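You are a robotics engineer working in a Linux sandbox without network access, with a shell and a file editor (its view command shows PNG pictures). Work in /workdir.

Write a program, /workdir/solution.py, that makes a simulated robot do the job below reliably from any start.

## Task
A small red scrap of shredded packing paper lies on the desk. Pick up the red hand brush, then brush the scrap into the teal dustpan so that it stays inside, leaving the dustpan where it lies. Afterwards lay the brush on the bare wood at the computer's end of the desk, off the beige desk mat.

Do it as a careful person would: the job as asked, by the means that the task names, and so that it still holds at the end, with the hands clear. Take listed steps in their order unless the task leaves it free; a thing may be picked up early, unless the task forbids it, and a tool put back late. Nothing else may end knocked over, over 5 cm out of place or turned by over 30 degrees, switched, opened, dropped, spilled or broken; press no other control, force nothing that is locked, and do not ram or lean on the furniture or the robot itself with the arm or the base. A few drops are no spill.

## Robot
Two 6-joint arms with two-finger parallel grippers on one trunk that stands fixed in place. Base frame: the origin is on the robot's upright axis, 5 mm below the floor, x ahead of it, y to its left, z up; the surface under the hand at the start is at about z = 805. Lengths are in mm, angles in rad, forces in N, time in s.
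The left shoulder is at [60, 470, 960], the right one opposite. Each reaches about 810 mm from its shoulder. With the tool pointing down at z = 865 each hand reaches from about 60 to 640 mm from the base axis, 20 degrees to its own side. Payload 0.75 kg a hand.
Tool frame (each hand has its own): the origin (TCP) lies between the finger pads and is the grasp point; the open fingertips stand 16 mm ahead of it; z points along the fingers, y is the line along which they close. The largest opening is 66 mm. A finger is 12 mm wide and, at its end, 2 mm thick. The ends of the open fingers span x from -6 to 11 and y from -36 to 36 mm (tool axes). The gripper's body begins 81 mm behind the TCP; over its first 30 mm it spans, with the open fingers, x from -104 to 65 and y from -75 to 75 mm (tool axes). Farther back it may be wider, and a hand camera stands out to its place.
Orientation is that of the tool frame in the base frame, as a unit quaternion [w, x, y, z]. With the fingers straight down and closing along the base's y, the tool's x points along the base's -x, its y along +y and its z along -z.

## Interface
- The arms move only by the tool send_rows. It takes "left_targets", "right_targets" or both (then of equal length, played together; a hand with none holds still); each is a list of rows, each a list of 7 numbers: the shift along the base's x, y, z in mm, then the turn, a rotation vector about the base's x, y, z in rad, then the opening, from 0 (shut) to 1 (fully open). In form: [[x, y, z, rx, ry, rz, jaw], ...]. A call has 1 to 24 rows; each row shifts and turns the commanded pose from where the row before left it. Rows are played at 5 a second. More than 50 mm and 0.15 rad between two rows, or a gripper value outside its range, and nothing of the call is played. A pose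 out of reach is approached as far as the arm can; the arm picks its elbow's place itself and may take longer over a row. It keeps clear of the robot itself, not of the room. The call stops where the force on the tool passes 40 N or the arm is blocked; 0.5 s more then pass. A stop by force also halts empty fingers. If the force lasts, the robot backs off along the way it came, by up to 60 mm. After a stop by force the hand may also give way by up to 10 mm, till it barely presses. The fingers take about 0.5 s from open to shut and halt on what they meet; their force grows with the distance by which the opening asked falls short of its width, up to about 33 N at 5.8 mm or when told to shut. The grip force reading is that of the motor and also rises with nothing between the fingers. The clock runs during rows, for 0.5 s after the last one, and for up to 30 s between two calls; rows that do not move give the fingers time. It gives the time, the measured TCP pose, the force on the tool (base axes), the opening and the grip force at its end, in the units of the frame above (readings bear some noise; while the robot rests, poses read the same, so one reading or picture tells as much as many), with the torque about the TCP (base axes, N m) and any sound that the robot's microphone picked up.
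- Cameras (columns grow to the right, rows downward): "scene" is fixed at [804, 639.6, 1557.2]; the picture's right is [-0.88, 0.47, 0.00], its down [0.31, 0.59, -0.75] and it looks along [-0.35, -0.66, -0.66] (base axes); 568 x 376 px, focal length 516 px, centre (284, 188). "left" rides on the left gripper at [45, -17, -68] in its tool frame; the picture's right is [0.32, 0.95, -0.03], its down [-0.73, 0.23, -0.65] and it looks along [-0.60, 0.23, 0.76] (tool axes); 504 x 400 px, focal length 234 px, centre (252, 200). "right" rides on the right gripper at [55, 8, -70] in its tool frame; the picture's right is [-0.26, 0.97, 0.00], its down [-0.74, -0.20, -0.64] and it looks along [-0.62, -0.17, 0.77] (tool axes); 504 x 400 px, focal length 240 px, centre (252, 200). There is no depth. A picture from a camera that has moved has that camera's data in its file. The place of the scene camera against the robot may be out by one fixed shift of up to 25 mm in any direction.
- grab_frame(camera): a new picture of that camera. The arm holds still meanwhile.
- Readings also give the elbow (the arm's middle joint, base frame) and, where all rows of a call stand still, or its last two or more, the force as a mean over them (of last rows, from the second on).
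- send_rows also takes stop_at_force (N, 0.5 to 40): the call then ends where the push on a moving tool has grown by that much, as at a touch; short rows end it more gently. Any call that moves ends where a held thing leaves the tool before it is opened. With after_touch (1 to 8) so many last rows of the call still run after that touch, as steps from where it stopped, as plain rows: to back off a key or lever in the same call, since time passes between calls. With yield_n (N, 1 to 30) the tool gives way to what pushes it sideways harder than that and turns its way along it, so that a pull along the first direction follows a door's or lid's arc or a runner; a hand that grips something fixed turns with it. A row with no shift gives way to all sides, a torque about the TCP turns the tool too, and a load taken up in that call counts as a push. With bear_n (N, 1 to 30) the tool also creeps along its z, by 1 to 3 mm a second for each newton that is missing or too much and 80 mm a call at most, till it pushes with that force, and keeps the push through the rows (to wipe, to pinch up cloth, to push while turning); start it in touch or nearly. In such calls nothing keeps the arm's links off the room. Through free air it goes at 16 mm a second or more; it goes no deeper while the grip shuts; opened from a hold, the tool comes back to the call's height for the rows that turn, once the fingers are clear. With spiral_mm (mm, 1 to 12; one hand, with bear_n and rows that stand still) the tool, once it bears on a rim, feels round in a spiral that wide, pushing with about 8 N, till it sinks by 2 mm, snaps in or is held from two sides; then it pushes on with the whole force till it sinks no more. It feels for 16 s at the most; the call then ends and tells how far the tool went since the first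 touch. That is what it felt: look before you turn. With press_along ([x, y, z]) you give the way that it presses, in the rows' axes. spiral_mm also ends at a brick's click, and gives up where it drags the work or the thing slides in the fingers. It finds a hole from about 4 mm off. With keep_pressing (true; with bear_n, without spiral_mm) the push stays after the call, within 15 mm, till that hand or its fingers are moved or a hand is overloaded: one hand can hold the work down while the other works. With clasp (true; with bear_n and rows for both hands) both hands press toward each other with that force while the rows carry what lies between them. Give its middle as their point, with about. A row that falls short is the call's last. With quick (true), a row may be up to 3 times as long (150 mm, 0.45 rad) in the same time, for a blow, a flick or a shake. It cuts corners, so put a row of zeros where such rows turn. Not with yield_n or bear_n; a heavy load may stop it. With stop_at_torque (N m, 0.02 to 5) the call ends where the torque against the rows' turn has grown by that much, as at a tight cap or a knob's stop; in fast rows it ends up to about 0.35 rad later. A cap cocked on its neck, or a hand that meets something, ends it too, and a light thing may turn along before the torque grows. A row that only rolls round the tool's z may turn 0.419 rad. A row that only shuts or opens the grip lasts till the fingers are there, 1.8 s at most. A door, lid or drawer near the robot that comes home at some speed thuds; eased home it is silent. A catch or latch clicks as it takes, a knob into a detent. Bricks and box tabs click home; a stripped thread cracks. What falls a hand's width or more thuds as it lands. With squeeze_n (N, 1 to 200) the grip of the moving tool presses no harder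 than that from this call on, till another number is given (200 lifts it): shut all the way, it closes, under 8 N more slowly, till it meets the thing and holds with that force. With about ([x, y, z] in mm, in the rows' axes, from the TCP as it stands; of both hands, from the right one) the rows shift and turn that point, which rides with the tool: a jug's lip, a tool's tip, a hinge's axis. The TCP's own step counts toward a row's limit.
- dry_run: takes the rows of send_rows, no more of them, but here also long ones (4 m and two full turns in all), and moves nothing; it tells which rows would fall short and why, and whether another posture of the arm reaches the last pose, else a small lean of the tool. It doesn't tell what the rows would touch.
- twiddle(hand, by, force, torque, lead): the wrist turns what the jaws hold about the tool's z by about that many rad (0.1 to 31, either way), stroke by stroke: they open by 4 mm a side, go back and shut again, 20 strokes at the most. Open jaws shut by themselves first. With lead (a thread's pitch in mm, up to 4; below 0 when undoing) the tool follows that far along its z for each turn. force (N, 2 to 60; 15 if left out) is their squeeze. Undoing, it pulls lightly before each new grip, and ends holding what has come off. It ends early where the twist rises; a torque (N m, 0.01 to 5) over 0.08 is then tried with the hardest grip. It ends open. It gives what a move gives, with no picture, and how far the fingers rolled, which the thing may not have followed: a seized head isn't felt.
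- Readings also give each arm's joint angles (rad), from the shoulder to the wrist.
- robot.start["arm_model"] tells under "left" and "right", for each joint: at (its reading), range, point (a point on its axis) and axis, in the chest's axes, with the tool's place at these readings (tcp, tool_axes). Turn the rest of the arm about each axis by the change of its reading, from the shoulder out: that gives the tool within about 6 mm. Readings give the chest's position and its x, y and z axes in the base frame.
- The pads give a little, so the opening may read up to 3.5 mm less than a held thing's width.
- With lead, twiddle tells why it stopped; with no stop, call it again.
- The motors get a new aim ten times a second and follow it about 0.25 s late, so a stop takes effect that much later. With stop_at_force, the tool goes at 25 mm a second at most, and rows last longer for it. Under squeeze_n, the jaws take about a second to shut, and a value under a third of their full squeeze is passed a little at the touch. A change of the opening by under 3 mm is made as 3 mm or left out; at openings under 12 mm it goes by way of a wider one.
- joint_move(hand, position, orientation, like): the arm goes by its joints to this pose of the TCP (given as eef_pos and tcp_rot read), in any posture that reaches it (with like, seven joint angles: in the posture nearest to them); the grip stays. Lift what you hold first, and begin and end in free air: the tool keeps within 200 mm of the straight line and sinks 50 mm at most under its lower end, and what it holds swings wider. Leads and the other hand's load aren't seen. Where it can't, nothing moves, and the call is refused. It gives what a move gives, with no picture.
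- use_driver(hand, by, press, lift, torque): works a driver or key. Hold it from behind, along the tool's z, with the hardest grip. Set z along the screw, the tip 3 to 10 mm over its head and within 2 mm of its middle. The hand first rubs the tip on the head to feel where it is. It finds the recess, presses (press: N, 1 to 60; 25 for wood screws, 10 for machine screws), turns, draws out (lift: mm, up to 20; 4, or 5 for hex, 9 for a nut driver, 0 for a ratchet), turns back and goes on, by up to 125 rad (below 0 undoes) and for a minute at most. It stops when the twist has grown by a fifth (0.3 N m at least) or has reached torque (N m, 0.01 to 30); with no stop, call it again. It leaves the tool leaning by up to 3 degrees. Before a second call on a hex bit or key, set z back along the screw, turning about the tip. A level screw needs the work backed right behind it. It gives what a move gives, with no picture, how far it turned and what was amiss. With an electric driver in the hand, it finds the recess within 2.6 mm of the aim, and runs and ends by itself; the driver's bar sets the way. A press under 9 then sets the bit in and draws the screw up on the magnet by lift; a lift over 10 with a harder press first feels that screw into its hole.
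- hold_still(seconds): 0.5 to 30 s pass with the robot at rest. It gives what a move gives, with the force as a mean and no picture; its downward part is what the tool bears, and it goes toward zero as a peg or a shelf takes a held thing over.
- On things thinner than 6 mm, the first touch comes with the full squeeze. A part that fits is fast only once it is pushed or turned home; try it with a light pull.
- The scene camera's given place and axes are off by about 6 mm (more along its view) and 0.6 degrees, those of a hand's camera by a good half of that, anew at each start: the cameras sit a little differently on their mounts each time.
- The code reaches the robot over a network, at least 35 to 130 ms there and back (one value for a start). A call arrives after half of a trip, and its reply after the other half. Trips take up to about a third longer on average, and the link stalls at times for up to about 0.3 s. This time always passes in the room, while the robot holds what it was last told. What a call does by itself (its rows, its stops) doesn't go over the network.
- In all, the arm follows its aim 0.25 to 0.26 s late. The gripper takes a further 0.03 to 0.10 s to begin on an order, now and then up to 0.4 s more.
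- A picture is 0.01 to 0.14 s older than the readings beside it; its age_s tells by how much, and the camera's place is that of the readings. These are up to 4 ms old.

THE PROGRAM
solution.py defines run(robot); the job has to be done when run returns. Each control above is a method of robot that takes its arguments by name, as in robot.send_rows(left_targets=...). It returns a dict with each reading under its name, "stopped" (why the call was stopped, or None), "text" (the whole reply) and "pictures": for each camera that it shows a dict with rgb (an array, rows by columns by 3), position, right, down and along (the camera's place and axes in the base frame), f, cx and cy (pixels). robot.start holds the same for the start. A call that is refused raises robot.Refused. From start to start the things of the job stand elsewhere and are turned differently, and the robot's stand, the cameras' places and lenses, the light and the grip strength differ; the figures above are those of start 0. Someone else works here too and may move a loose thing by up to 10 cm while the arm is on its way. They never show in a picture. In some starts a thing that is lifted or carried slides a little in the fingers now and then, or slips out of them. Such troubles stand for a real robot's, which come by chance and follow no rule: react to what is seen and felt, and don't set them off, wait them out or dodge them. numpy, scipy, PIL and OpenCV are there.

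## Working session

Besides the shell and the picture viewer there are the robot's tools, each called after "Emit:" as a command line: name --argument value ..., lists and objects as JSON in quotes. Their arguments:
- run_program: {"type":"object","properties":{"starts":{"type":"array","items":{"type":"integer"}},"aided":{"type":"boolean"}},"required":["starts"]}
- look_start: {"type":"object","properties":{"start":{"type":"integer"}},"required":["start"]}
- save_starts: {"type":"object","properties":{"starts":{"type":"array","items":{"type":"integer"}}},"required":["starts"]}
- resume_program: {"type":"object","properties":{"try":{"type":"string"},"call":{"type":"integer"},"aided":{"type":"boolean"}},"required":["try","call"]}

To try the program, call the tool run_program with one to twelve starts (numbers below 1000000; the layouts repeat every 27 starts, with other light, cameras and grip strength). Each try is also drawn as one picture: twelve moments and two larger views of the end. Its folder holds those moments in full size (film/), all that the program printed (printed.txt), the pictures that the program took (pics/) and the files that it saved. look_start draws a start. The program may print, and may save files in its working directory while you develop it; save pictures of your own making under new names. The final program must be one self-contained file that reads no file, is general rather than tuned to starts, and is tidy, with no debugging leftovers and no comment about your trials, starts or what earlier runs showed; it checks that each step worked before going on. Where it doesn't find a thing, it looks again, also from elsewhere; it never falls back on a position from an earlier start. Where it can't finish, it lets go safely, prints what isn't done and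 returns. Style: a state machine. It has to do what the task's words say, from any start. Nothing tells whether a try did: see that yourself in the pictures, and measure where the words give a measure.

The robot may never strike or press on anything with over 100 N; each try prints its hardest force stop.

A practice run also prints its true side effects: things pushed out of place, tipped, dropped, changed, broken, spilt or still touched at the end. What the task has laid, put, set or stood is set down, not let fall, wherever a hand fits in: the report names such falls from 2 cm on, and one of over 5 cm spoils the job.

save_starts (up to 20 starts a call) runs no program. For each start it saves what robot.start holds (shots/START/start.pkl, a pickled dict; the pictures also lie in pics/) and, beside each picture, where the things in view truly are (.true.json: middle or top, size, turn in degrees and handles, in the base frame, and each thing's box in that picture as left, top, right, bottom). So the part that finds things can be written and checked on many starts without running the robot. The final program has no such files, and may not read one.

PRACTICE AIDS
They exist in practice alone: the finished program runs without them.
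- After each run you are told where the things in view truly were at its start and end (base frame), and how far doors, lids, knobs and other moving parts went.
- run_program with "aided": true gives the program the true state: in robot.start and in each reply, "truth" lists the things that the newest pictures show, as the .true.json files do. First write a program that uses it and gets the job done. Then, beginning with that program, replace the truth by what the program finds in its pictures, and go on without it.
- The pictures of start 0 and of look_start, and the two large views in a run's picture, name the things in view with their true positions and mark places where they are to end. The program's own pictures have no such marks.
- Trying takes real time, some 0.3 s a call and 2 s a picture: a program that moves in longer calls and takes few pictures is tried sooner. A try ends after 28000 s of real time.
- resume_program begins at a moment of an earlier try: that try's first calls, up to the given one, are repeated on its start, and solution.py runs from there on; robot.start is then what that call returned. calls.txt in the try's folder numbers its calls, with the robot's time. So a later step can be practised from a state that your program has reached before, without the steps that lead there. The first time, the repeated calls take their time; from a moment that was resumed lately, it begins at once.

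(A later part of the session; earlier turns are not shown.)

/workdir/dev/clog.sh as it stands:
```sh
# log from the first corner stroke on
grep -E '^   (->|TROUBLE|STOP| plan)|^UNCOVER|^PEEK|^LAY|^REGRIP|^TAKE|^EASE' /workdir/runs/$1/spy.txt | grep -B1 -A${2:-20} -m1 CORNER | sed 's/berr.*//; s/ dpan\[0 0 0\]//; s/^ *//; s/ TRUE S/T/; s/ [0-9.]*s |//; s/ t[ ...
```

Emit:
run_program --starts '[651,661,664,667,671,672,673,678,688,698]' --aided true

```text
start 651: the program ran to its end; ended at 530 s after 249 calls; force stops 0; side effects: dustpan is still touched; hand brush is still touched; picture: runs/071_start651/film.png
truly, at the start (base frame, mm): hand brush middle [458.0, 174.0, 845.0], turned -91.0 degrees; paper shred middle [339.0, -84.0, 804.0], turned -8.0 degrees; dustpan top [609.0, -170.0, 808.0], turned -5.0 degrees; standing desk right end top [543.0, -88.0, 803.0], turned -91.0 degrees; computer glass door middle [531.0, -477.0, 928.0], turned to 0.0 degrees (shut 0.0, open 100.0); desk down button middle [274.0, -157.0, 740.0], slid to -0.0 (shut 0.0, open 2.0); desk up button middle [275.0, -128.0, 740.0], slid to -0.0 (shut 0.0, open 2.0); dustpan middle [571.0, -167.0, 835.0], turned -5.0 degrees
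truly, at the end (base frame, mm): hand brush middle [700.0, -26.0, 845.0], turned -71.0 degrees; paper shred middle [751.0, -165.0, 805.0], turned -64.0 degrees; dustpan top [598.0, -191.0, 809.0], turned -6.0 degrees; dustpan middle [561.0, -187.0, 836.0], turned -6.0 degrees; mouse scroll wheel middle [639.0, 279.0, 834.0], turned to -0.0 degrees (shut 0.0, open 360.0); mouse middle [612.0, 292.0, 827.0], turned -103.0 degrees; mini radio tuning dial middle [847.0, 102.0, 1015.0], turned to 0.0 degrees (shut 0.0, open 270.0); spare keyboard middle [830.0, 256.0, 894.0], turned -91.0 degrees; computer glass door middle [531.0, -477.0, 928.0], turned to 0.0 degrees (shut 0.0, open 100.0); monitor power button middle [837.0, 206.0, 1015.0], slid to -0.0 (shut 0.0, open 2.0); mini radio middle [887.0, 125.0, 1000.0], turned -91.0 degrees; keycap box middle [879.0, -79.0, 858.0], turned -94.0 degrees; computer middle [760.0, -502.0, 913.0], turned -91.0 degrees
truly, parts that move: computer glass door turns from 0 (shut) to 100 (open) degrees: 0 at the start, 0 to 0 on the way, 0 at the end; desk down button slides from 0 (shut) to 2 (open) mm: -0 at the start, -0 to -0 on the way, -0 at the end; desk up button slides from 0 (shut) to 2 (open) mm: -0 at the start, -0 to -0 on the way, -0 at the end; mouse scroll wheel turns from 0 (shut) to 360 (open) degrees: 0 at the start, 0 to 0 on the way, -0 at the end; monitor power button slides from 0 (shut) to 2 (open) mm: -0 at the start, -0 to -0 on the way, -0 at the end; mini radio tuning dial turns from 0 (shut) to 270 (open) degrees: 0 at the start, 0 to 0 on the way, 0 at the end; mini radio power button slides from 0 (shut) to 2 (open) mm: -0 at the start, -0 to -0 on the way, -0 at the end; desk keyboard second control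 key slides from 0 (shut) to 4 (open) mm: -0 at the start, -0 to -0 on the way, -0 at the end
strokes 8 troubles 0 t 530.4 wall 2003 cpu 68
~~~~~~~~~~~~~~^^^^^^^^^^^^^^^^^^^^^^
  File "solution.py", line 1385, in steadied_drag
    self.move("right",

start 661: the program ran to its end; ended at 658 s after 267 calls; force stops 0; side effects: hand brush is still touched; picture: runs/071_start661/film.png
truly, at the start (base frame, mm): hand brush middle [449.0, 126.0, 832.0], turned -95.0 degrees; paper shred middle [325.0, -43.0, 792.0], turned -66.0 degrees; dustpan top [544.0, -227.0, 795.0], turned -10.0 degrees; standing desk right end top [517.0, -142.0, 790.0], turned -95.0 degrees; mouse middle [610.0, 234.0, 813.0], turned -107.0 degrees; desk down button middle [245.0, -193.0, 727.0], slid to -0.0 (shut 0.0, open 2.0); desk up button middle [247.0, -164.0, 727.0], slid to -0.0 (shut 0.0, open 2.0); desk sitting height button middle [243.0, -222.0, 727.0], slid to -0.0 (shut 0.0, open 2.0); desk standing height button middle [240.0, -251.0, 727.0], slid to -0.0 (shut 0.0, open 2.0); dustpan middle [506.0, -221.0, 822.0], turned -10.0 degrees; computer glass door middle [481.0, -529.0, 916.0], turned to 0.0 degrees (shut 0.0, open 100.0)
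truly, at the end (base frame, mm): hand brush middle [608.0, -154.0, 906.0], turned -49.0 degrees; paper shred middle [713.0, -175.0, 795.0], turned -66.0 degrees; dustpan top [556.0, -229.0, 799.0], turned -10.0 degrees; standing desk right end top [517.0, -142.0, 794.0], turned -95.0 degrees; dustpan middle [519.0, -222.0, 825.0], turned -10.0 degrees; mini radio tuning dial middle [833.0, 29.0, 1005.0], turned to 0.0 degrees (shut 0.0, open 270.0); keycap box middle [850.0, -152.0, 848.0], turned -94.0 degrees; mini radio middle [874.0, 50.0, 990.0], turned -95.0 degrees; monitor power button middle [829.0, 134.0, 1005.0], slid to -0.0 (shut 0.0, open 2.0); mouse middle [610.0, 234.0, 817.0], turned -107.0 degrees; computer glass door middle [481.0, -529.0, 916.0], turned to 0.0 degrees (shut 0.0, open 100.0)
truly, parts that move: desk down button slides from 0 (shut) to 2 (open) mm: -0 at the start, -0 to -0 on the way, -0 at the end; desk up button slides from 0 (shut) to 2 (open) mm: -0 at the start, -0 to -0 on the way, -0 at the end; desk sitting height button slides from 0 (shut) to 2 (open) mm: -0 at the start, -0 to -0 on the way, -0 at the end; desk standing height button slides from 0 (shut) to 2 (open) mm: -0 at the start, -0 to -0 on the way, -0 at the end; computer glass door turns from 0 (shut) to 100 (open) degrees: 0 at the start, 0 to 0 on the way, 0 at the end; desk keyboard function key slides from 0 (shut) to 4 (open) mm: -0 at the start, -0 to -0 on the way, -0 at the end; monitor power button slides from 0 (shut) to 2 (open) mm: -0 at the start, -0 to -0 on the way, -0 at the end; desk keyboard second alt key slides from 0 (shut) to 4 (open) mm: -0 at the start, -0 to -0 on the way, -0 at the end
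strokes 8 troubles 0 t 657.9 wall 2006 cpu 142

    self.move("left", [self.planner.hand(stance) for stance in np.vstack(legs)], speed)
    ~~~~~~~~~^^^^^^^^

start 664: the program ran to its end; ended at 569 s after 294 calls; force stops 0; side effects: none; picture: runs/071_start664/film.png
truly, at the start (base frame, mm): hand brush middle [416.0, 133.0, 847.0], turned -93.0 degrees; paper shred middle [329.0, 21.0, 807.0], turned 57.0 degrees; dustpan top [541.0, -218.0, 811.0], turned 0.0 degrees; dustpan middle [503.0, -218.0, 837.0], turned 0.0 degrees; mouse middle [573.0, 246.0, 829.0], turned -105.0 degrees; computer glass door middle [469.0, -520.0, 931.0], turned to 0.0 degrees (shut 0.0, open 100.0); desk keyboard second control key middle [571.0, 393.0, 835.0], slid to -0.0 (shut 0.0, open 4.0)
truly, at the end (base frame, mm): hand brush middle [486.0, 52.0, 838.0], turned -8.0 degrees; paper shred middle [513.0, -283.0, 812.0], turned -46.0 degrees; dustpan top [526.0, -237.0, 812.0], turned -2.0 degrees; standing desk right end top [493.0, -132.0, 807.0], turned -93.0 degrees; dustpan middle [488.0, -236.0, 839.0], turned -2.0 degrees; computer glass door middle [469.0, -520.0, 931.0], turned to 0.0 degrees (shut 0.0, open 100.0); mouse middle [573.0, 246.0, 830.0], turned -105.0 degrees; desk keyboard second control key middle [571.0, 393.0, 836.0], slid to -0.0 (shut 0.0, open 4.0); desk keyboard menu key middle [571.0, 417.0, 836.0], slid to -0.0 (shut 0.0, open 4.0); desk keyboard second shift key middle [590.0, 407.0, 836.0], slid to -0.0 (shut 0.0, open 4.0); desk keyboard enter key middle [609.0, 402.0, 836.0], slid to -0.0 (shut 0.0, open 4.0); desk keyboard function key middle [572.0, 441.0, 836.0], slid to -0.0 (shut 0.0, open 4.0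); desk keyboard backslash key middle [628.0, 395.0, 836.0], slid to -0.0 (shut 0.0, open 4.0); monitor power button middle [795.0, 154.0, 1019.0], slid to -0.0 (shut 0.0, open 2.0); desk keyboard slash key middle [591.0, 443.0, 836.0], slid to -0.0 (shut 0.0, open 4.0)
truly, parts that move: computer glass door turns from 0 (shut) to 100 (open) degrees: 0 at the start, 0 to 0 on the way, 0 at the end; desk keyboard second control key slides from 0 (shut) to 4 (open) mm: -0 at the start, -0 to -0 on the way, -0 at the end; desk keyboard second shift key slides from 0 (shut) to 4 (open) mm: -0 at the start, -0 to -0 on the way, -0 at the end; monitor power button slides from 0 (shut) to 2 (open) mm: -0 at the start, -0 to -0 on the way, -0 at the end; desk keyboard quote key slides from 0 (shut) to 4 (open) mm: -0 at the start, -0 to -0 on the way, -0 at the end; desk keyboard semicolon key slides from 0 (shut) to 4 (open) mm: -0 at the start, -0 to -0 on the way, -0 at the end; mini radio tuning dial turns from 0 (shut) to 270 (open) degrees: 0 at the start, 0 to 0 on the way, 0 at the end; desk keyboard p key slides from 0 (shut) to 4 (open) mm: -0 at the start, -0 to -0 on the way, -0 at the end
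Trouble in inspect: the brush does not stand where it was laid
Trouble in recover: the brush is not in sight
Trouble in recover: the brush is not in sight
Trouble in recover: the brush is not in sight
Trouble in recover: the brush is not in sight
Trouble in recover: the brush is not in sight
Trouble in recover: the brush is not in sight
Trouble in recover: the brush is not in sight
Not done: the brush has not been seen to lie on the bare wood.
strokes 3 troubles 8 t 568.7 wall 1705 cpu 83
LET_GO @293 t567

start 667: the program ran to its end; ended at 452 s after 266 calls; force stops 1, the hardest at 40 N; side effects: none; picture: runs/071_start667/film.png
truly, at the start (base frame, mm): hand brush middle [418.0, 144.0, 839.0], turned -95.0 degrees; paper shred middle [282.0, -150.0, 799.0], turned -43.0 degrees; dustpan top [494.0, -204.0, 802.0], turned -2.0 degrees; standing desk right end top [485.0, -123.0, 797.0], turned -95.0 degrees; computer glass door middle [447.0, -511.0, 922.0], turned to 0.0 degrees (shut 0.0, open 100.0); dustpan middle [456.0, -203.0, 829.0], turned -2.0 degrees; mouse middle [580.0, 251.0, 820.0], turned -107.0 degrees; desk up button middle [216.0, -145.0, 734.0], slid to -0.0 (shut 0.0, open 2.0); desk down button middle [213.0, -174.0, 734.0], slid to -0.0 (shut 0.0, open 2.0); computer middle [674.0, -551.0, 907.0], turned -95.0 degrees
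truly, at the end (base frame, mm): hand brush middle [480.0, -57.0, 828.0], turned -3.0 degrees; paper shred middle [513.0, -198.0, 803.0], turned -61.0 degrees; dustpan top [495.0, -204.0, 802.0], turned -3.0 degrees; standing desk right end top [485.0, -123.0, 797.0], turned -95.0 degrees; computer glass door middle [447.0, -511.0, 922.0], turned to 0.0 degrees (shut 0.0, open 100.0); dustpan middle [457.0, -203.0, 829.0], turned -3.0 degrees; mouse middle [580.0, 251.0, 820.0], turned -107.0 degrees; desk down button middle [213.0, -174.0, 734.0], slid to -0.0 (shut 0.0, open 2.0); desk up button middle [216.0, -145.0, 734.0], slid to -0.0 (shut 0.0, open 2.0); computer middle [674.0, -551.0, 907.0], turned -95.0 degrees; desk keyboard second control key middle [583.0, 398.0, 827.0], slid to -0.0 (shut 0.0, open 4.0); desk keyboard menu key middle [584.0, 422.0, 827.0], slid to -0.0 (shut 0.0, open 4.0)
truly, parts that move: computer glass door turns from 0 (shut) to 100 (open) degrees: 0 at the start, 0 to 0 on the way, 0 at the end; desk up button slides from 0 (shut) to 2 (open) mm: -0 at the start, -0 to -0 on the way, -0 at the end; desk down button slides from 0 (shut) to 2 (open) mm: -0 at the start, -0 to -0 on the way, -0 at the end; desk keyboard second shift key slides from 0 (shut) to 4 (open) mm: -0 at the start, -0 to -0 on the way, -0 at the end; desk keyboard enter key slides from 0 (shut) to 4 (open) mm: -0 at the start, -0 to -0 on the way, -0 at the end; desk keyboard quote key slides from 0 (shut) to 4 (open) mm: -0 at the start, -0 to -0 on the way, -0 at the end; mini radio tuning dial turns from 0 (shut) to 270 (open) degrees: 0 at the start, 0 to 0 on the way, 0 at the end; desk keyboard open-bracket key slides from 0 (shut) to 4 (open) mm: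 -0 at the start, -0 to -0 on the way, -0 at the end
Trouble in push_in: stopped in row 4 (left hand): the force on the tool passed its limit at 40 N (the readings are from after the stop); the commanded pose is now the measured one
Trouble in inspect: the brush does not stand where it was laid
Trouble in recover: the brush is not in sight
Trouble in recover: the brush is not in sight
Trouble in recover: the brush is not in sight
Trouble in recover: the brush is not in sight
Trouble in recover: the brush is not in sight
Trouble in recover: the brush is not in sight
Not done: the brush has not been seen to lie on the bare wood.
strokes 6 troubles 8 t 451.6 wall 1417 cpu 100
LET_GO @265 t450

start 671: the program ran to its end; ended at 578 s after 252 calls; force stops 0; side effects: hand brush is still touched; picture: runs/071_start671/film.png
truly, at the start (base frame, mm): hand brush middle [442.0, 166.0, 840.0], turned -93.0 degrees; paper shred middle [322.0, 22.0, 799.0], turned 75.0 degrees; dustpan top [546.0, -173.0, 803.0], turned -21.0 degrees; standing desk right end top [520.0, -98.0, 798.0], turned -93.0 degrees; desk up button middle [251.0, -130.0, 735.0], slid to -0.0 (shut 0.0, open 2.0); desk down button middle [249.0, -159.0, 735.0], slid to -0.0 (shut 0.0, open 2.0); desk sitting height button middle [248.0, -188.0, 735.0], slid to -0.0 (shut 0.0, open 2.0); desk standing height button middle [247.0, -217.0, 735.0], slid to -0.0 (shut 0.0, open 2.0); mouse middle [599.0, 280.0, 821.0], turned -105.0 degrees; dustpan middle [511.0, -160.0, 830.0], turned -21.0 degrees
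truly, at the end (base frame, mm): hand brush middle [400.0, 100.0, 847.0], turned -102.0 degrees; paper shred middle [705.0, -187.0, 801.0], turned 74.0 degrees; dustpan top [549.0, -172.0, 805.0], turned -20.0 degrees; standing desk right end top [520.0, -98.0, 800.0], turned -93.0 degrees; mouse middle [600.0, 280.0, 823.0], turned -105.0 degrees; dustpan middle [514.0, -159.0, 832.0], turned -20.0 degrees; computer glass door middle [497.0, -487.0, 923.0], turned to 0.0 degrees (shut 0.0, open 100.0); wrist rest middle [496.0, 558.0, 812.0], turned -91.0 degrees; keycap box middle [861.0, -115.0, 854.0], turned -95.0 degrees; desk mat middle [557.0, 560.0, 801.0], turned -93.0 degrees; spare keyboard middle [816.0, 238.0, 890.0], turned -93.0 degrees; elephant plush middle [794.0, -488.0, 1234.0]; toadstool figure middle [865.0, 105.0, 1099.0], turned -73.0 degrees; mini radio middle [870.0, 105.0, 996.0], turned -93.0 degrees; computer middle [725.0, -519.0, 908.0], turned -93.0 degrees
truly, parts that move: desk up button slides from 0 (shut) to 2 (open) mm: -0 at the start, -0 to -0 on the way, -0 at the end; desk down button slides from 0 (shut) to 2 (open) mm: -0 at the start, -0 to -0 on the way, -0 at the end; desk sitting height button slides from 0 (shut) to 2 (open) mm: -0 at the start, -0 to -0 on the way, -0 at the end; desk standing height button slides from 0 (shut) to 2 (open) mm: -0 at the start, -0 to -0 on the way, -0 at the end; desk keyboard enter key slides from 0 (shut) to 4 (open) mm: -0 at the start, -0 to -0 on the way, -0 at the end; desk keyboard backslash key slides from 0 (shut) to 4 (open) mm: -0 at the start, -0 to -0 on the way, -0 at the end; desk keyboard backspace key slides from 0 (shut) to 4 (open) mm: -0 at the start, -0 to -0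 on the way, -0 at the end; desk keyboard function key slides from 0 (shut) to 4 (open) mm: -0 at the start, -0 to -0 on the way, -0 at the end
strokes 6 troubles 0 t 578.1 wall 2024 cpu 125

    self.move("left", [self.planner.hand(stance) for stance in np.vstack(legs)], speed)
    ~~~~~~~~~^^^^^^^^

start 672: the program ran to its end; ended at 197 s after 102 calls; force stops 0; side effects: none; picture: runs/071_start672/film.png
truly, at the start (base frame, mm): hand brush middle [450.0, 258.0, 838.0], turned -88.0 degrees; paper shred middle [407.0, 94.0, 797.0], turned -122.0 degrees; dustpan top [575.0, -52.0, 801.0], turned -2.0 degrees; standing desk right end top [550.0, 2.0, 796.0], turned -88.0 degrees; desk standing height button middle [289.0, -141.0, 733.0], slid to -0.0 (shut 0.0, open 2.0); dustpan middle [537.0, -51.0, 827.0], turned -2.0 degrees; computer glass door middle [561.0, -388.0, 921.0], turned to 0.0 degrees (shut 0.0, open 100.0); mouse middle [597.0, 385.0, 819.0], turned -100.0 degrees; mouse scroll wheel middle [625.0, 374.0, 826.0], turned to 0.0 degrees (shut 0.0, open 360.0)
truly, at the end (base frame, mm): hand brush middle [524.0, 136.0, 835.0], turned 2.0 degrees; paper shred middle [602.0, -11.0, 801.0], turned -88.0 degrees; dustpan top [572.0, -56.0, 801.0], turned -3.0 degrees; standing desk right end top [550.0, 2.0, 796.0], turned -88.0 degrees; dustpan middle [534.0, -54.0, 828.0], turned -3.0 degrees; mouse middle [597.0, 385.0, 819.0], turned -100.0 degrees; mouse scroll wheel middle [625.0, 374.0, 826.0], turned to 0.0 degrees (shut 0.0, open 360.0); computer glass door middle [561.0, -388.0, 921.0], turned to 0.0 degrees (shut 0.0, open 100.0); mini radio tuning dial middle [843.0, 209.0, 1007.0], turned to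 0.0 degrees (shut 0.0, open 270.0); mini radio power button middle [851.0, 199.0, 973.0], slid to -0.0 (shut 0.0, open 2.0)
truly, parts that move: desk standing height button slides from 0 (shut) to 2 (open) mm: -0 at the start, -0 to -0 on the way, -0 at the end; computer glass door turns from 0 (shut) to 100 (open) degrees: 0 at the start, 0 to 0 on the way, 0 at the end; mouse scroll wheel turns from 0 (shut) to 360 (open) degrees: 0 at the start, 0 to 0 on the way, 0 at the end; monitor power button slides from 0 (shut) to 2 (open) mm: -0 at the start, -0 to -0 on the way, -0 at the end; desk keyboard backspace key slides from 0 (shut) to 4 (open) mm: -0 at the start, -0 to -0 on the way, -0 at the end; mini radio tuning dial turns from 0 (shut) to 270 (open) degrees: 0 at the start, 0 to 0 on the way, 0 at the end; desk keyboard second alt key slides from 0 (shut) to 4 (open) mm: -0 at the start, -0 to -0 on the way, -0 at the end; mini radio power button slides from 0 (shut) to 2 (open) mm: -0 at the start, -0 to -0 on the way, -0 at the end
strokes 3 troubles 0 t 196.8 wall 692 cpu 32
   -> S[107 -48]  TRUE S[106 -46 a95 t0] dpan[-3 -3 -1] berr[2 1 z1 y1.0] gap 73/71

start 673: the program ran to its end; ended at 520 s after 233 calls; force stops 0; side effects: hand brush is still touched; picture: runs/071_start673/film.png
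truly, at the start (base frame, mm): hand brush middle [417.0, 163.0, 847.0], turned -90.0 degrees; paper shred middle [323.0, -169.0, 807.0], turned -1.0 degrees; dustpan top [587.0, -173.0, 810.0], turned 0.0 degrees; standing desk right end top [506.0, -98.0, 805.0], turned -90.0 degrees; mouse middle [570.0, 283.0, 828.0], turned -102.0 degrees; desk up button middle [238.0, -141.0, 742.0], slid to -0.0 (shut 0.0, open 2.0); desk sitting height button middle [238.0, -199.0, 742.0], slid to -0.0 (shut 0.0, open 2.0); desk standing height button middle [238.0, -228.0, 742.0], slid to -0.0 (shut 0.0, open 2.0); desk down button middle [238.0, -170.0, 742.0], slid to -0.0 (shut 0.0, open 2.0); computer glass door middle [498.0, -487.0, 930.0], turned to 0.0 degrees (shut 0.0, open 100.0); dustpan middle [549.0, -173.0, 837.0], turned 0.0 degrees; desk keyboard menu key middle [560.0, 454.0, 835.0], slid to -0.0 (shut 0.0, open 4.0)
truly, at the end (base frame, mm): hand brush middle [601.0, 83.0, 868.0], turned -59.0 degrees; paper shred middle [753.0, -1.0, 807.0], turned 82.0 degrees; dustpan top [583.0, -174.0, 811.0], turned -1.0 degrees; standing desk right end top [506.0, -98.0, 806.0], turned -90.0 degrees; mouse middle [570.0, 283.0, 829.0], turned -102.0 degrees; spare keyboard middle [788.0, 250.0, 895.0], turned -90.0 degrees; dustpan middle [545.0, -174.0, 837.0], turned -1.0 degrees; mini radio tuning dial middle [807.0, 96.0, 1017.0], turned to 0.0 degrees (shut 0.0, open 270.0); mini radio power button middle [815.0, 85.0, 983.0], slid to -0.0 (shut 0.0, open 2.0); mini radio middle [847.0, 120.0, 1002.0], turned -90.0 degrees; keycap box middle [851.0, -96.0, 860.0], turned -87.0 degrees; desk mat middle [515.0, 562.0, 807.0], turned -90.0 degrees; computer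 glass door middle [498.0, -487.0, 930.0], turned to 0.0 degrees (shut 0.0, open 100.0)
truly, parts that move: desk up button slides from 0 (shut) to 2 (open) mm: -0 at the start, -0 to -0 on the way, -0 at the end; desk sitting height button slides from 0 (shut) to 2 (open) mm: -0 at the start, -0 to -0 on the way, -0 at the end; desk standing height button slides from 0 (shut) to 2 (open) mm: -0 at the start, -0 to -0 on the way, -0 at the end; desk down button slides from 0 (shut) to 2 (open) mm: -0 at the start, -0 to -0 on the way, -0 at the end; computer glass door turns from 0 (shut) to 100 (open) degrees: 0 at the start, 0 to 0 on the way, 0 at the end; desk keyboard menu key slides from 0 (shut) to 4 (open) mm: -0 at the start, -0 to -0 on the way, -0 at the end; mini radio tuning dial turns from 0 (shut) to 270 (open) degrees: 0 at the start, 0 to 0 on the way, 0 at the end; mini radio power button slides from 0 (shut) to 2 (open) mm: -0 at the start, -0 to -0 on the way, -0 at the end
strokes 9 troubles 0 t 519.5 wall 2008 cpu 102

    self.move("left", [self.planner.hand(stance) for stance in np.vstack(legs)], speed)
    ~~~~~~~~~^^^^^^^^

start 678: the program ran to its end; ended at 624 s after 293 calls; force stops 0; side effects: hand brush is still touched; picture: runs/071_start678/film.png
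truly, at the start (base frame, mm): hand brush middle [458.0, 174.0, 845.0], turned -91.0 degrees; paper shred middle [339.0, -84.0, 804.0], turned -8.0 degrees; dustpan top [609.0, -170.0, 808.0], turned -5.0 degrees; standing desk right end top [543.0, -88.0, 803.0], turned -91.0 degrees; desk up button middle [275.0, -128.0, 740.0], slid to -0.0 (shut 0.0, open 2.0); desk down button middle [274.0, -157.0, 740.0], slid to -0.0 (shut 0.0, open 2.0); desk sitting height button middle [274.0, -186.0, 740.0], slid to -0.0 (shut 0.0, open 2.0); desk standing height button middle [273.0, -215.0, 740.0], slid to -0.0 (shut 0.0, open 2.0); dustpan middle [571.0, -167.0, 835.0], turned -5.0 degrees
truly, at the end (base frame, mm): hand brush middle [647.0, -128.0, 914.0], turned -51.0 degrees; paper shred middle [751.0, -156.0, 807.0], turned -65.0 degrees; dustpan top [593.0, -196.0, 811.0], turned -12.0 degrees; standing desk right end top [543.0, -88.0, 806.0], turned -91.0 degrees; dustpan middle [556.0, -188.0, 838.0], turned -12.0 degrees; computer glass door middle [531.0, -477.0, 928.0], turned to 0.0 degrees (shut 0.0, open 100.0); mini radio tuning dial middle [847.0, 102.0, 1016.0], turned to 0.0 degrees (shut 0.0, open 270.0); keycap box middle [880.0, -80.0, 860.0], turned -94.0 degrees; mini radio middle [887.0, 125.0, 1001.0], turned -91.0 degrees; monitor power button middle [837.0, 206.0, 1017.0], slid to -0.0 (shut 0.0, open 2.0); computer middle [760.0, -502.0, 913.0], turned -91.0 degrees; toadstool figure middle [882.0, 125.0, 1105.0], turned -71.0 degrees; mouse middle [612.0, 292.0, 828.0], turned -103.0 degrees; elephant plush middle [828.0, -470.0, 1239.0]; spare keyboard middle [830.0, 256.0, 895.0], turned -91.0 degrees
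truly, parts that move: desk up button slides from 0 (shut) to 2 (open) mm: -0 at the start, -0 to -0 on the way, -0 at the end; desk down button slides from 0 (shut) to 2 (open) mm: -0 at the start, -0 to -0 on the way, -0 at the end; desk sitting height button slides from 0 (shut) to 2 (open) mm: -0 at the start, -0 to -0 on the way, -0 at the end; desk standing height button slides from 0 (shut) to 2 (open) mm: -0 at the start, -0 to -0 on the way, -0 at the end; mouse scroll wheel turns from 0 (shut) to 360 (open) degrees: 0 at the start, 0 to 0 on the way, -0 at the end; desk keyboard second shift key slides from 0 (shut) to 4 (open) mm: -0 at the start, -0 to -0 on the way, -0 at the end; desk keyboard enter key slides from 0 (shut) to 4 (open) mm: -0 at the start, -0 to -0 on the way, -0 at the end; desk keyboard backslash key slides from 0 (shut) to 4 (open) mm: -0 at the start, -0 to -0 on the way, -0 at the end
strokes 7 troubles 0 t 623.8 wall 2002 cpu 78
^^^^^^^^^^^^^^^^^^^^^^^^^^^^^^^^^^^^^^^^^^^^^^^^^^^^^^^^^^^^^^^^^^^^^^^^
  File "solution.py", line 1445, in w

start 688: the program ran to its end; ended at 278 s after 137 calls; force stops 0; side effects: none; picture: runs/071_start688/film.png
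truly, at the start (base frame, mm): hand brush middle [449.0, 126.0, 832.0], turned -95.0 degrees; dustpan top [543.0, -228.0, 795.0], turned -10.0 degrees; standing desk right end top [517.0, -142.0, 790.0], turned -95.0 degrees; dustpan middle [506.0, -221.0, 822.0], turned -10.0 degrees; computer glass door middle [481.0, -529.0, 916.0], turned to 0.0 degrees (shut 0.0, open 100.0); mouse middle [610.0, 233.0, 813.0], turned -107.0 degrees
truly, at the end (base frame, mm): hand brush middle [516.0, -21.0, 830.0], turned -5.0 degrees; paper shred middle [591.0, -176.0, 796.0], turned -161.0 degrees; dustpan top [539.0, -229.0, 796.0], turned -12.0 degrees; standing desk right end top [517.0, -142.0, 791.0], turned -95.0 degrees; dustpan middle [502.0, -221.0, 823.0], turned -12.0 degrees; mini radio tuning dial middle [833.0, 29.0, 1002.0], turned to 0.0 degrees (shut 0.0, open 270.0); mini radio power button middle [840.0, 17.0, 968.0], slid to -0.0 (shut 0.0, open 2.0); keycap box middle [850.0, -153.0, 845.0], turned -94.0 degrees; mouse middle [610.0, 233.0, 814.0], turned -107.0 degrees; mini radio middle [874.0, 49.0, 987.0], turned -95.0 degrees; toadstool figure middle [869.0, 50.0, 1090.0], turned -75.0 degrees; computer glass door middle [481.0, -529.0, 916.0], turned to 0.0 degrees (shut 0.0, open 100.0); monitor power button middle [829.0, 133.0, 1003.0], slid to -0.0 (shut 0.0, open 2.0); spare keyboard middle [825.0, 184.0, 880.0], turned -95.0 degrees
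truly, parts that move: computer glass door turns from 0 (shut) to 100 (open) degrees: 0 at the start, 0 to 0 on the way, 0 at the end; desk keyboard backspace key slides from 0 (shut) to 4 (open) mm: -0 at the start, -0 to -0 on the way, -0 at the end; desk keyboard second alt key slides from 0 (shut) to 4 (open) mm: -0 at the start, -0 to -0 on the way, -0 at the end; mini radio tuning dial turns from 0 (shut) to 270 (open) degrees: 0 at the start, 0 to 0 on the way, 0 at the end; desk keyboard second control key slides from 0 (shut) to 4 (open) mm: -0 at the start, -0 to -0 on the way, -0 at the end; desk keyboard menu key slides from 0 (shut) to 4 (open) mm: -0 at the start, -0 to -0 on the way, -0 at the end; desk keyboard second shift key slides from 0 (shut) to 4 (open) mm: -0 at the start, -0 to -0 on the way, -0 at the end; desk keyboard enter key slides from 0 (shut) to 4 (open) mm: -0 at the start, -0 to -0 on the way, -0 at the end
strokes 3 troubles 0 t 277.6 wall 930 cpu 51
   -> S[98 -61]  TRUE S[94 -63 a31 t0] dpan[-4 0 -2] berr[2 0 z1 y0.3] gap 73/73

start 698: the program ran to its end; ended at 225 s after 121 calls; force stops 0; side effects: none; picture: runs/071_start698/film.png
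truly, at the start (base frame, mm): hand brush middle [442.0, 166.0, 840.0], turned -93.0 degrees; paper shred middle [322.0, 22.0, 799.0], turned 75.0 degrees; dustpan top [546.0, -173.0, 803.0], turned -21.0 degrees; standing desk right end top [520.0, -98.0, 798.0], turned -93.0 degrees; desk down button middle [249.0, -159.0, 735.0], slid to -0.0 (shut 0.0, open 2.0); desk up button middle [251.0, -130.0, 735.0], slid to -0.0 (shut 0.0, open 2.0); dustpan middle [511.0, -160.0, 830.0], turned -21.0 degrees; computer glass door middle [497.0, -487.0, 923.0], turned to 0.0 degrees (shut 0.0, open 100.0)
truly, at the end (base frame, mm): hand brush middle [510.0, 42.0, 837.0], turned -2.0 degrees; paper shred middle [587.0, -139.0, 804.0], turned 50.0 degrees; dustpan top [544.0, -175.0, 803.0], turned -22.0 degrees; standing desk right end top [520.0, -98.0, 799.0], turned -93.0 degrees; dustpan middle [509.0, -161.0, 830.0], turned -22.0 degrees; mouse middle [599.0, 280.0, 821.0], turned -105.0 degrees; mini radio tuning dial middle [829.0, 83.0, 1009.0], turned to 0.0 degrees (shut 0.0, open 270.0); mini radio power button middle [836.0, 72.0, 975.0], slid to -0.0 (shut 0.0, open 2.0); keycap box middle [863.0, -117.0, 852.0], turned -94.0 degrees; computer glass door middle [497.0, -487.0, 923.0], turned to 0.0 degrees (shut 0.0, open 100.0); mini radio middle [870.0, 105.0, 994.0], turned -93.0 degrees; toadstool figure middle [865.0, 105.0, 1098.0], turned -73.0 degrees; monitor power button middle [822.0, 187.0, 1010.0], slid to -0.0 (shut 0.0, open 2.0)
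truly, parts that move: desk down button slides from 0 (shut) to 2 (open) mm: -0 at the start, -0 to -0 on the way, -0 at the end; desk up button slides from 0 (shut) to 2 (open) mm: -0 at the start, -0 to -0 on the way, -0 at the end; computer glass door turns from 0 (shut) to 100 (open) degrees: 0 at the start, 0 to 0 on the way, 0 at the end; desk keyboard second control key slides from 0 (shut) to 4 (open) mm: -0 at the start, -0 to -0 on the way, -0 at the end; desk keyboard second shift key slides from 0 (shut) to 4 (open) mm: -0 at the start, -0 to -0 on the way, -0 at the end; desk keyboard enter key slides from 0 (shut) to 4 (open) mm: -0 at the start, -0 to -0 on the way, -0 at the end; desk keyboard backslash key slides from 0 (shut) to 4 (open) mm: -0 at the start, -0 to -0 on the way, -0 at the end; mini radio tuning dial turns from 0 (shut) to 270 (open) degrees: 0 at the start, 0 to 0 on the way, 0 at the end
strokes 3 troubles 0 t 225.0 wall 733 cpu 38
   -> S[108 -50]  TRUE S[107 -50 a72 t0] dpan[-2 -1 -1] berr[1 1 z2 y0.2] gap 68/71
```

```bash
cd /workdir/dev; rm -rf src_071; cp -r ../src src_071; for r in 651 661 664 667 671 672 673 678 688 698; do echo == $r $((r%27)); sh clog.sh 071_start$r 26; done
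```

```text
== 651 3
-> S[-23 -162] T[-21 -163 a102 t0]  
 plan 6.6 CORNER phi-88/-92 h-72 p3-9 r2 ->[58 -34] +1 -> S[0 -70] T[0 -67 a124 t172] dpan[-1 -4 0]  REGRIP @74 TAKE_HANDLE @85 -> S[0 -70] T[0 -68 a124 t172] dpan[-1 -5 0]  
 plan 7.9 CORNER phi-88/-92 h-72 p3-9 r3 ->[58 -34] +1 -> S[-3 -79] T[-2 -79 a115 t171] dpan[-3 -11 -1]  
 plan 9.4 CORNER phi-88/-92 h-73 p3-9 r4 ->[58 -34] +1 -> S[-9 -83] T[-9 -80 a115 t0] dpan[-8 -17 -1]  
 plan 10.7 CORNER phi-88/-92 h-73 p3-9 r6 ->[58 -34] +1 -> S? T[-12 -43 a122 t0] dpan[-8 -18 -1]  
 plan 4.0 phi193/193 h-33 p22-22 r2 ->[98 -45] +0 -> S[-14 -45] T[-12 -47 a123 t0] dpan[-9 -18 -2]  
 plan 7.0 CORNER phi-88/-91 h-73 p3-9 r2 ->[58 -10] +1 -> S[-14 -45] T[-14 -44 a123 t0] dpan[-9 -19 -2]  
 plan 8.4 CORNER phi-88/-90 h-72 p3-9 r3 ->[58 -10] +1 

== 661 13
-> S[-22 -145] T[-21 -146 a75 t0]  
 plan 7.4 CORNER phi-88/-92 h-77 p3-9 r1 ->[58 -34] +1 -> S[-4 -65] T[-3 -65 a90 t0] dpan[1 1 0]  
 plan 8.1 CORNER phi-88/-92 h-77 p3-9 r3 ->[58 -31] +1 -> S? T[-5 -55 a99 t0] dpan[3 2 0]  REGRIP @98 TAKE_HANDLE @109 -> S[-6 -56] T[-4 -56 a99 t0] dpan[3 1 0]  
 plan 8.9 CORNER phi-88/-91 h-76 p3-9 r3 ->[58 -22] +1 -> S[1 -65] T[-4 -56 a99 t0] dpan[3 2 0]  
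 plan 9.3 CORNER phi-88/-92 h-77 p3-9 r4 ->[58 -30] +1 -> S[-7 -56] T[-4 -56 a99 t0] dpan[3 2 0]  
 plan 9.4 CORNER phi-88/-92 h-77 p3-9 r4 ->[58 -22] +1 -> S[11 -72] T[-4 -56 a99 t0] dpan[4 3 0]  
 plan 9.3 phi-88/-88 h-42 p17-17 r4 ->[60 8] +1 -> S[-11 -56] T[-10 -56 a88 t0] dpan[14 1 1]  
 plan 9.8 CORNER phi-88/-92 h-76 p3-9 r4 ->[58 -23] +1 -> S[11 -77] T[-7 -57 a93 t0] dpan[15 0 1]  
 plan 10.2 phi-88/-88 h-40 p17-17 r5 ->[60 8] +1 -> S[-31 -125] T[-31 -122 a96 t0] dpan[15 1 1]  
 plan 7.5 CORNER phi-88/-92 h-76 p3-9 r2 ->[58 -34] +1 -> S[-11 -81] T[-11 -80 a124 t0] dpan[13 -1 0]  
 plan 12.9 CORNER phi-88/-91 h-76 p3-9 r7 ->[58 -34] +1 

== 664 16
-> S[-28 -163] T[-25 -164 a82 t0]  
 plan 6.7 CORNER phi-88/-94 h-69 p3-9 r2 ->[58 -34] +1 -> S? T[7 -47 a108 t170]  
 plan 4.0 phi193/193 h-25 p30-30 r2 ->[98 -45] +0 -> S[5 -48] T[7 -47 a108 t170]  
 plan 6.1 phi-88/-88 h-39 p14-14 r2 ->[60 24] +1 -> S[68 52] T[69 52 a157 t180] dpan[3 0 -2]  
 plan 2.8 phi-112/-112 h-77 p6-6 r1 ->[115 45] +0 -> S? T[51 24 a106 t180] dpan[-5 -9 -1]  PEEK @144 -> S? T[51 24 a106 t180] dpan[-5 -9 -1]  UNCOVER @152 -> S[51 21] T[52 22 a106 t180] dpan[-5 -10 -2]  
 plan 2.7 phi-100/-100 h-79 p4-4 r1 ->[115 24] +0 -> S[144 47] T[146 47 a135 t180] dpan[-10 -16 -1]  LAY_DOWN @177 TROUBLE the brush does not stand where it was laid T[145 46 a136 t180] dpan[-15 -18 -2]  TROUBLE the brush is not in sight T[145 46 a136 t180] dp

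== 667 19
-> S[-18 -147] T[347 -47 a139 t0]  
 plan 7.1 CORNER phi-88/-94 h-71 p3-9 r2 ->[58 -34] +1 -> S[-6 -59] T[347 -47 a139 t0]  
 plan 7.4 CORNER phi-88/-94 h-71 p3-9 r2 ->[58 -26] +1 -> S[61 -12] T[347 -47 a139 t0]  
 plan 3.2 phi180/180 h-32 p30-30 r2 ->[115 -45] +0 STOP 134 stopped in row 4 (left hand): the force on the tool passed its limit at 40 N (the readings are from after the stop); the commanded pose is now the mea TROUBLE stopped in row 4 (left hand): the force o
 plan 4.0 phi193/193 h-24 p30-30 r3 ->[115 -24] +0 -> S[120 -7] T[347 -47 a139 t0]  LAY_DOWN @164 TROUBLE the brush does not stand where it was laid T[116 -8 a122 t180] dpan[1 0 -1]  TROUBLE the brush is not in sight T[116 -8 a122 t180] dpan[1 0 -1] TROUBLE th

== 671 23
-> S[-24 -163] T[-22 -164 a87 t0]  
 plan 9.6 CORNER phi-88/-88 h-82 p3-9 r4 ->[58 -34] +1 -> S? T[-4 -48 a90 t0] dpan[-1 0 0]  REGRIP @83 TAKE_HANDLE @94 -> S[-5 -47] T[-4 -48 a90 t0] dpan[-1 0 0]  
 plan 8.7 CORNER phi-88/-88 h-82 p3-9 r4 ->[58 -12] +1 -> S? T[-2 -38 a90 t0] dpan[1 0 0]  REGRIP @136 TAKE_HANDLE @147 -> S[-3 -35] T[-2 -38 a90 t0] dpan[1 0 0]  
 plan 8.7 CORNER phi-88/-88 h-82 p3-9 r4 ->[58 0] +1 -> S? T[-6 21 a91 t0] dpan[1 0 0]  REGRIP @188 TAKE_HANDLE @200 -> S[-5 25] T[-3 26 a89 t0] dpan[4 1 1]  
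 plan 11.0 phi88/88 h-26 p10-10 r1 ->[-15 -45] +2 -> S? T[-18 -39 a94 t0] dpan[3 1 1]  PEEK @236 -> S? T[-18 -39 a94 t0] dpan[3 1 1]  UNCOVER @244 -> S[-19 -40] T[-18 -39 a94 t0] dpan[3 1 1]  
 plan 8.7 CORNER phi-88/-88 h-82 p3-9 r4 ->[58 -5] +1 

== 672 24
-> S[-16 -162] T[-15 -161 a85 t0]  
 plan 5.8 CORNER phi-88/-96 h-73 p3-9 r1 ->[58 -34] +1 -> S[60 -36] T[60 -35 a117 t0] dpan[-1 -2 0]  
 plan 3.2 phi180/180 h-15 p30-30 r1 ->[98 -45] +0 -> S[106 -46] T[107 -46 a96 t0] dpan[-2 -2 -1]  LAY_DOWN @79 -> S[107 -48] T[106 -46 a95 t0] dpan[-3 -3 -1]  

== 673 25
-> S[-6 -152] T[-5 -151 a88 t0]  
 plan 7.6 CORNER phi-88/-94 h-69 p3-9 r2 ->[58 -34] +1 -> S? T[-21 -79 a34 t0] dpan[0 -1 -1]  REGRIP @93 TAKE_HANDLE @104 -> S[-22 -79] T[-21 -79 a34 t0] dpan[0 -1 -1]  
 plan 37.9 phi-88/-88 h-79 p2-9 r25 ->[38 -66] +2 -> S[-31 -56] T[-27 -56 a12 t0] dpan[-2 -1 -1]  
 plan 25.9 phi-88/-88 h-72 p2-14 r17 ->[60 -24] +1 -> S[-13 -62] T[-26 -56 a10 t0] dpan[-1 0 -1]  
 plan 14.5 phi-22/-22 h-66 p12-12 r4 ->[-15 8] +2 -> S[-23 -2] T[-13 -65 a14 t0] dpan[-2 -1 -2]  
 plan 13.7 phi-100/-100 h-70 p2-14 r8 ->[38 8] +1 -> S? T[-13 -65 a14 t0] dpan[-2 -1 -2]  PEEK @190 -> S? T[-13 -65 a14 t0] dpan[-2 -1 -2]  UNCOVER @190 -> S[193 -219] T[187 -217 a25 t0] dpan[-4 -1 -1]  
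 plan 12.4 phi-8/-8 h-7 p12-12 r1 ->[-22 -160] +2 -> S[-28 -171] T[-27 -169 a82 t0] dpan[-4 -1 -1]  
 plan 28.4 phi-100/-100 h-77 p10-10 r13 ->[180 -160] +3 -> S[-37 -177] T[-33 -177 a83 t0] dpan[-4 -1 -1]  
 plan 43.5 phi-100/-100 h-80 p10-10 r24 ->[255 -178] +3 -> S[-36 -177] T[-33 -177 a83 t0] dpan[-4 -1 -1]  
 plan 42.8 phi-100/-100 h-80 p14-14 r23 ->[255 -178] +3 

== 678 3
-> S[-23 -166] T[-21 -166 a89 t0]  
 plan 7.8 CORNER phi-88/-93 h-73 p3-9 r3 ->[58 -34] +1 -> S? T[-4 -70 a110 t9] dpan[-3 -6 -1]  
 plan 4.4 phi180/180 h-26 p30-30 r2 ->[115 -66] +0 -> S? T[-6 -73 a112 t7] dpan[-5 -10 -1]  PEEK @99 -> S? T[-6 -73 a112 t7] dpan[-5 -10 -1]  UNCOVER @107 -> S[-10 -81] T[-8 -80 a112 t0] dpan[-8 -14 -2]  
 plan 6.6 CORNER phi-88/-91 h-73 p3-9 r1 ->[58 -34] +1 -> S? T[-11 -65 a124 t0] dpan[-10 -17 -3]  
 plan 4.3 phi193/193 h-29 p22-22 r2 ->[98 -45] +0 -> S[-13 -66] T[-12 -66 a124 t0] dpan[-11 -18 -3]  
 plan 6.7 CORNER phi-88/-91 h-73 p3-9 r2 ->[58 -31] +1 -> S? T[-8 -68 a124 t0] dpan[-10 -18 -4]  
 plan 4.6 phi193/193 h-32 p30-30 r3 ->[115 -45] +0 -> S[-10 -68] T[-9 -69 a124 t0] dpan[-11 -19 -4]  
 plan 6.7 CORNER phi-88/-90 h-73 p3-9 r2 ->[58 -33] +1 -> S[-12 -73] T[-11 -72 a118 t0] dpan[-12 -18 -5]  
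 plan 7.3 CORNER phi-88/-88 h-73 p3-9 r2 ->[58 -34] +1 -> S? T[-13 -66 a126 t0] dpan[-14 -19 -6]  
 plan 4.2 phi193/193 h-37 p22-22 r2 ->[98 -45] +0 -> S[-13 -67] T[-11 -66 a126 t0] dpan[-12 -19 -6]  
 plan 7.3 CORNER phi-88/-88 h-74 p3-9 r2 ->[58 -32] +1 

== 688 13
-> S[-32 -146] T[-31 -146 a81 t0]  
 plan 7.4 CORNER phi-88/-93 h-78 p3-9 r2 ->[58 -34] +1 -> S? T[51 -27 a100 t0] dpan[-1 0 0]  
 plan 3.9 phi193/193 h-32 p30-30 r2 ->[115 -45] +0 -> S[48 -19] T[51 -27 a100 t0] dpan[-1 0 0]  
 plan 5.0 phi193/193 h-30 p22-22 r2 ->[84 -24] +0 -> S? T[50 -31 a101 t0] dpan[-3 -1 -1]  PEEK @100 -> S? T[50 -31 a101 t0] dpan[-3 -1 -1]  UNCOVER @107 -> S[94 -62] T[94 -63 a31 t0] dpan[-4 0 -2]  LAY_DOWN @121 -> S[98 -61] T[94 -63 a31 t0] dpan[-4 0 -2]  

== 698 23
-> S[-28 -145] T[-25 -146 a82 t0]  
 plan 9.9 CORNER phi-88/-88 h-82 p3-9 r5 ->[58 -34] +1 -> S[48 -23] T[50 -26 a99 t0] dpan[-1 1 0]  
 plan 3.7 phi180/180 h-45 p22-22 r2 ->[98 -45] +0 -> S[108 -49] T[107 -50 a73 t0] dpan[-1 1 -1]  LAY_DOWN @98 -> S[108 -50] T[107 -50 a72 t0] dpan[-2 -1 -1]  
```

```bash
cd /workdir/dev && for r in 651:1 651:2 651:4 661:1 661:2 671:1 672:1 673:1 678:1 678:2 678:3 688:1 698:1; do python e63.py 071.$r | awk 'NR==1{print} {a[NR]=$0} END{for(i=NR-3;i<=NR;i++) if(i>1) print a[i]}' | sed 's/ F.*//'; done; grep -h -B1 REGRIP ../runs/071*/spy.txt | grep -o "berr.*"
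```

```text
071_start651 3 grip [-251.   -0.   64.] deskerr 1
  60 r9 S2,-64 a114 | B0,-44 th24 tl22 c44 h66 | P-1,2
  61 r6 S0,-63 a112 | B-9,-34 th23 tl22 c44 h70 | P-1,2
  62 r14 S2,-67 a123 | B32,-14 th33 tl24 c60 h106 | P-1,2
  63 r24 S2,-67 a122 | B-5,7 th50 tl30 c105 h179 | P-1,2
071_start651 3 grip [-253.    0.   65.] deskerr 4
  107 r8 S4,-67 a123 | B-6,-48 th25 tl22 c44 h68 | P0,4
  108 r7 S4,-67 a122 | B-1,-34 th21 tl22 c45 h70 | P0,4
  109 r14 S-1,-75 a113 | B33,-18 th33 tl25 c60 h111 | P0,4
  110 r24 S-2,-75 a112 | B-6,5 th49 tl29 c105 h182 | P0,4
071_start651 3 grip [-258.   -1.   61.] deskerr 5
  162 r10 S-9,-39 a121 | B6,-42 th22 tl22 c42 h61 | P-1,0
  163 r5 S-9,-39 a121 | B3,-28 th20 tl22 c44 h64 | P-1,0
  164 r14 S-11,-42 a122 | B33,-17 th32 tl24 c57 h104 | P-1,0
  165 r24 S-11,-42 a122 | B-1,9 th49 tl28 c103 h179 | P-1,0
071_start661 13 grip [-251.    1.   66.] deskerr -3
  60 r11 S-2,-63 a90 | B0,-36 th24 tl21 c44 h68 | P-1,-1
  61 r3 S-2,-63 a90 | B-3,-25 th22 tl21 c43 h71 | P-1,-1
  62 r13 S-2,-65 a90 | B35,-9 th32 tl23 c59 h106 | P-1,-1
  63 r24 S-2,-65 a90 | B-7,10 th50 tl30 c104 h182 | P-1,-1
071_start661 13 grip [-250.    0.   62.] deskerr -2
  85 r4 S-5,-54 a98 | B-2,-21 th22 tl22 c44 h66 | P0,-1
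  86 r13 S-6,-56 a99 | B34,-7 th32 tl23 c57 h102 | P0,-1
  87 r24 S-5,-55 a99 | B-2,14 th49 tl29 c101 h176 | P-1,-1
  88 r1 S-5,-55 a99 | B-5,13 th50 tl29 c101 h177 | P-1,-1
071_start671 23 grip [-250.   -1.   66.] deskerr -2
  69 r2 S-2,-50 a90 | B-8,-41 th30 tl29 c40 h68 | P0,-1
  70 r1 S-3,-49 a90 | B-8,-31 th31 tl29 c37 h66 | P0,-1
  71 r6 S-2,-46 a90 | B43,1 th33 tl23 c60 h104 | P0,-1
  72 r18 S-2,-46 a90 | B-9,15 th50 tl30 c105 h184 | P0,-1
071_start672 24 grip [-255.    0.   65.] deskerr 2
  60 r4 S4,-67 a105 | B-10,-45 th25 tl21 c41 h70 | P-3,-1
  61 r4 S11,-61 a109 | B-4,-31 th17 tl22 c42 h71 | P-3,-1
  62 r7 S60,-34 a117 | B48,-3 th28 tl21 c60 h101 | P-3,-1
  63 r12 S60,-34 a117 | B-4,12 th49 tl29 c105 h186 | P-3,-1
071_start673 25 grip [-256.   -1.   68.] deskerr 0
  80 r4 S-17,-88 a39 | B-11,-46 th27 tl22 c44 h72 | P-3,-1
  81 r3 S-19,-75 a34 | B-7,-32 th21 tl22 c44 h73 | P-3,-1
  82 r6 S-19,-74 a33 | B46,0 th30 tl23 c63 h104 | P-3,-1
  83 r14 S-19,-74 a33 | B-2,15 th49 tl32 c110 h188 | P-3,-1
071_start678 3 grip [-256.    1.   66.] deskerr 1
  64 r8 S1,-61 a101 | B-2,-29 th21 tl21 c45 h70 | P-1,3
  65 r14 S0,-66 a106 | B30,-19 th34 tl25 c58 h111 | P-2,3
  66 r24 S0,-67 a105 | B-3,10 th48 tl27 c99 h175 | P-2,3
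  67 r1 S0,-67 a105 | B-7,10 th50 tl28 c101 h178 | P-2,3
071_start678 3 grip [-256.    0.   62.] deskerr 5
  138 r9 S-9,-61 a122 | B-8,-42 th25 tl21 c43 h66 | P-1,1
  139 r4 S-9,-61 a122 | B-8,-27 th23 tl21 c44 h68 | P-1,1
  140 r12 S-9,-61 a123 | B30,-11 th32 tl23 c58 h104 | P-1,1
  141 r22 S-9,-61 a123 | B-8,10 th50 tl29 c102 h181 | P-1,1
071_start678 3 grip [-258.   -0.   64.] deskerr 4
  188 r12 S-8,-68 a124 | B-10,-42 th25 tl21 c44 h69 | P-1,-1
  189 r1 S-8,-68 a124 | B-5,-28 th24 tl21 c43 h70 | P-1,-1
  190 r13 S-8,-68 a124 | B29,-13 th34 tl23 c58 h104 | P-1,-1
  191 r22 S-8,-68 a124 | B-7,13 th50 tl28 c103 h183 | P-1,-1
071_start688 13 grip [-259.    0.   66.] deskerr 2
  61 r9 S9,-58 a114 | B-4,-26 th21 tl22 c44 h71 | P0,0
  62 r15 S30,-49 a134 | B29,-16 th34 tl24 c58 h107 | P0,-1
  63 r24 S51,-28 a100 | B-1,14 th46 tl27 c100 h173 | P0,-1
  64 r2 S51,-28 a100 | B-8,12 th50 tl29 c105 h181 | P0,-1
071_start698 23 grip [-251.   -1.   66.] deskerr -2
  65 r2 S5,-49 a88 | B-4,-37 th28 tl29 c40 h69 | P-1,-2
  66 r1 S8,-47 a100 | B-5,-20 th29 tl29 c39 h68 | P-1,-2
  67 r7 S48,-28 a107 | B43,-2 th32 tl21 c58 h102 | P-1,-2
  68 r20 S52,-28 a99 | B-9,15 th50 tl28 c102 h181 | P-2,-2
berr[-1 -1 z-2 y0.2] gap 41/43 grip[-254 0 59] w21.6
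berr[-2 -2 z-1 y-0.5] gap 70/69 grip[-253 0 60] w21.6
berr[1 -2 z-1 y-1.0] gap 53/63 grip[-253 -1 60] w21.4
berr[-1 1 z-1 y-0.4] gap 60/61 grip[-258 -1 55] w21.4
berr[-1 0 z-1 y-0.1] gap 60/61 grip[-261 -1 55] w21.4
berr[-2 -1 z-1 y0.3] gap 25/42 grip[-260 -1 57] w21.6
```

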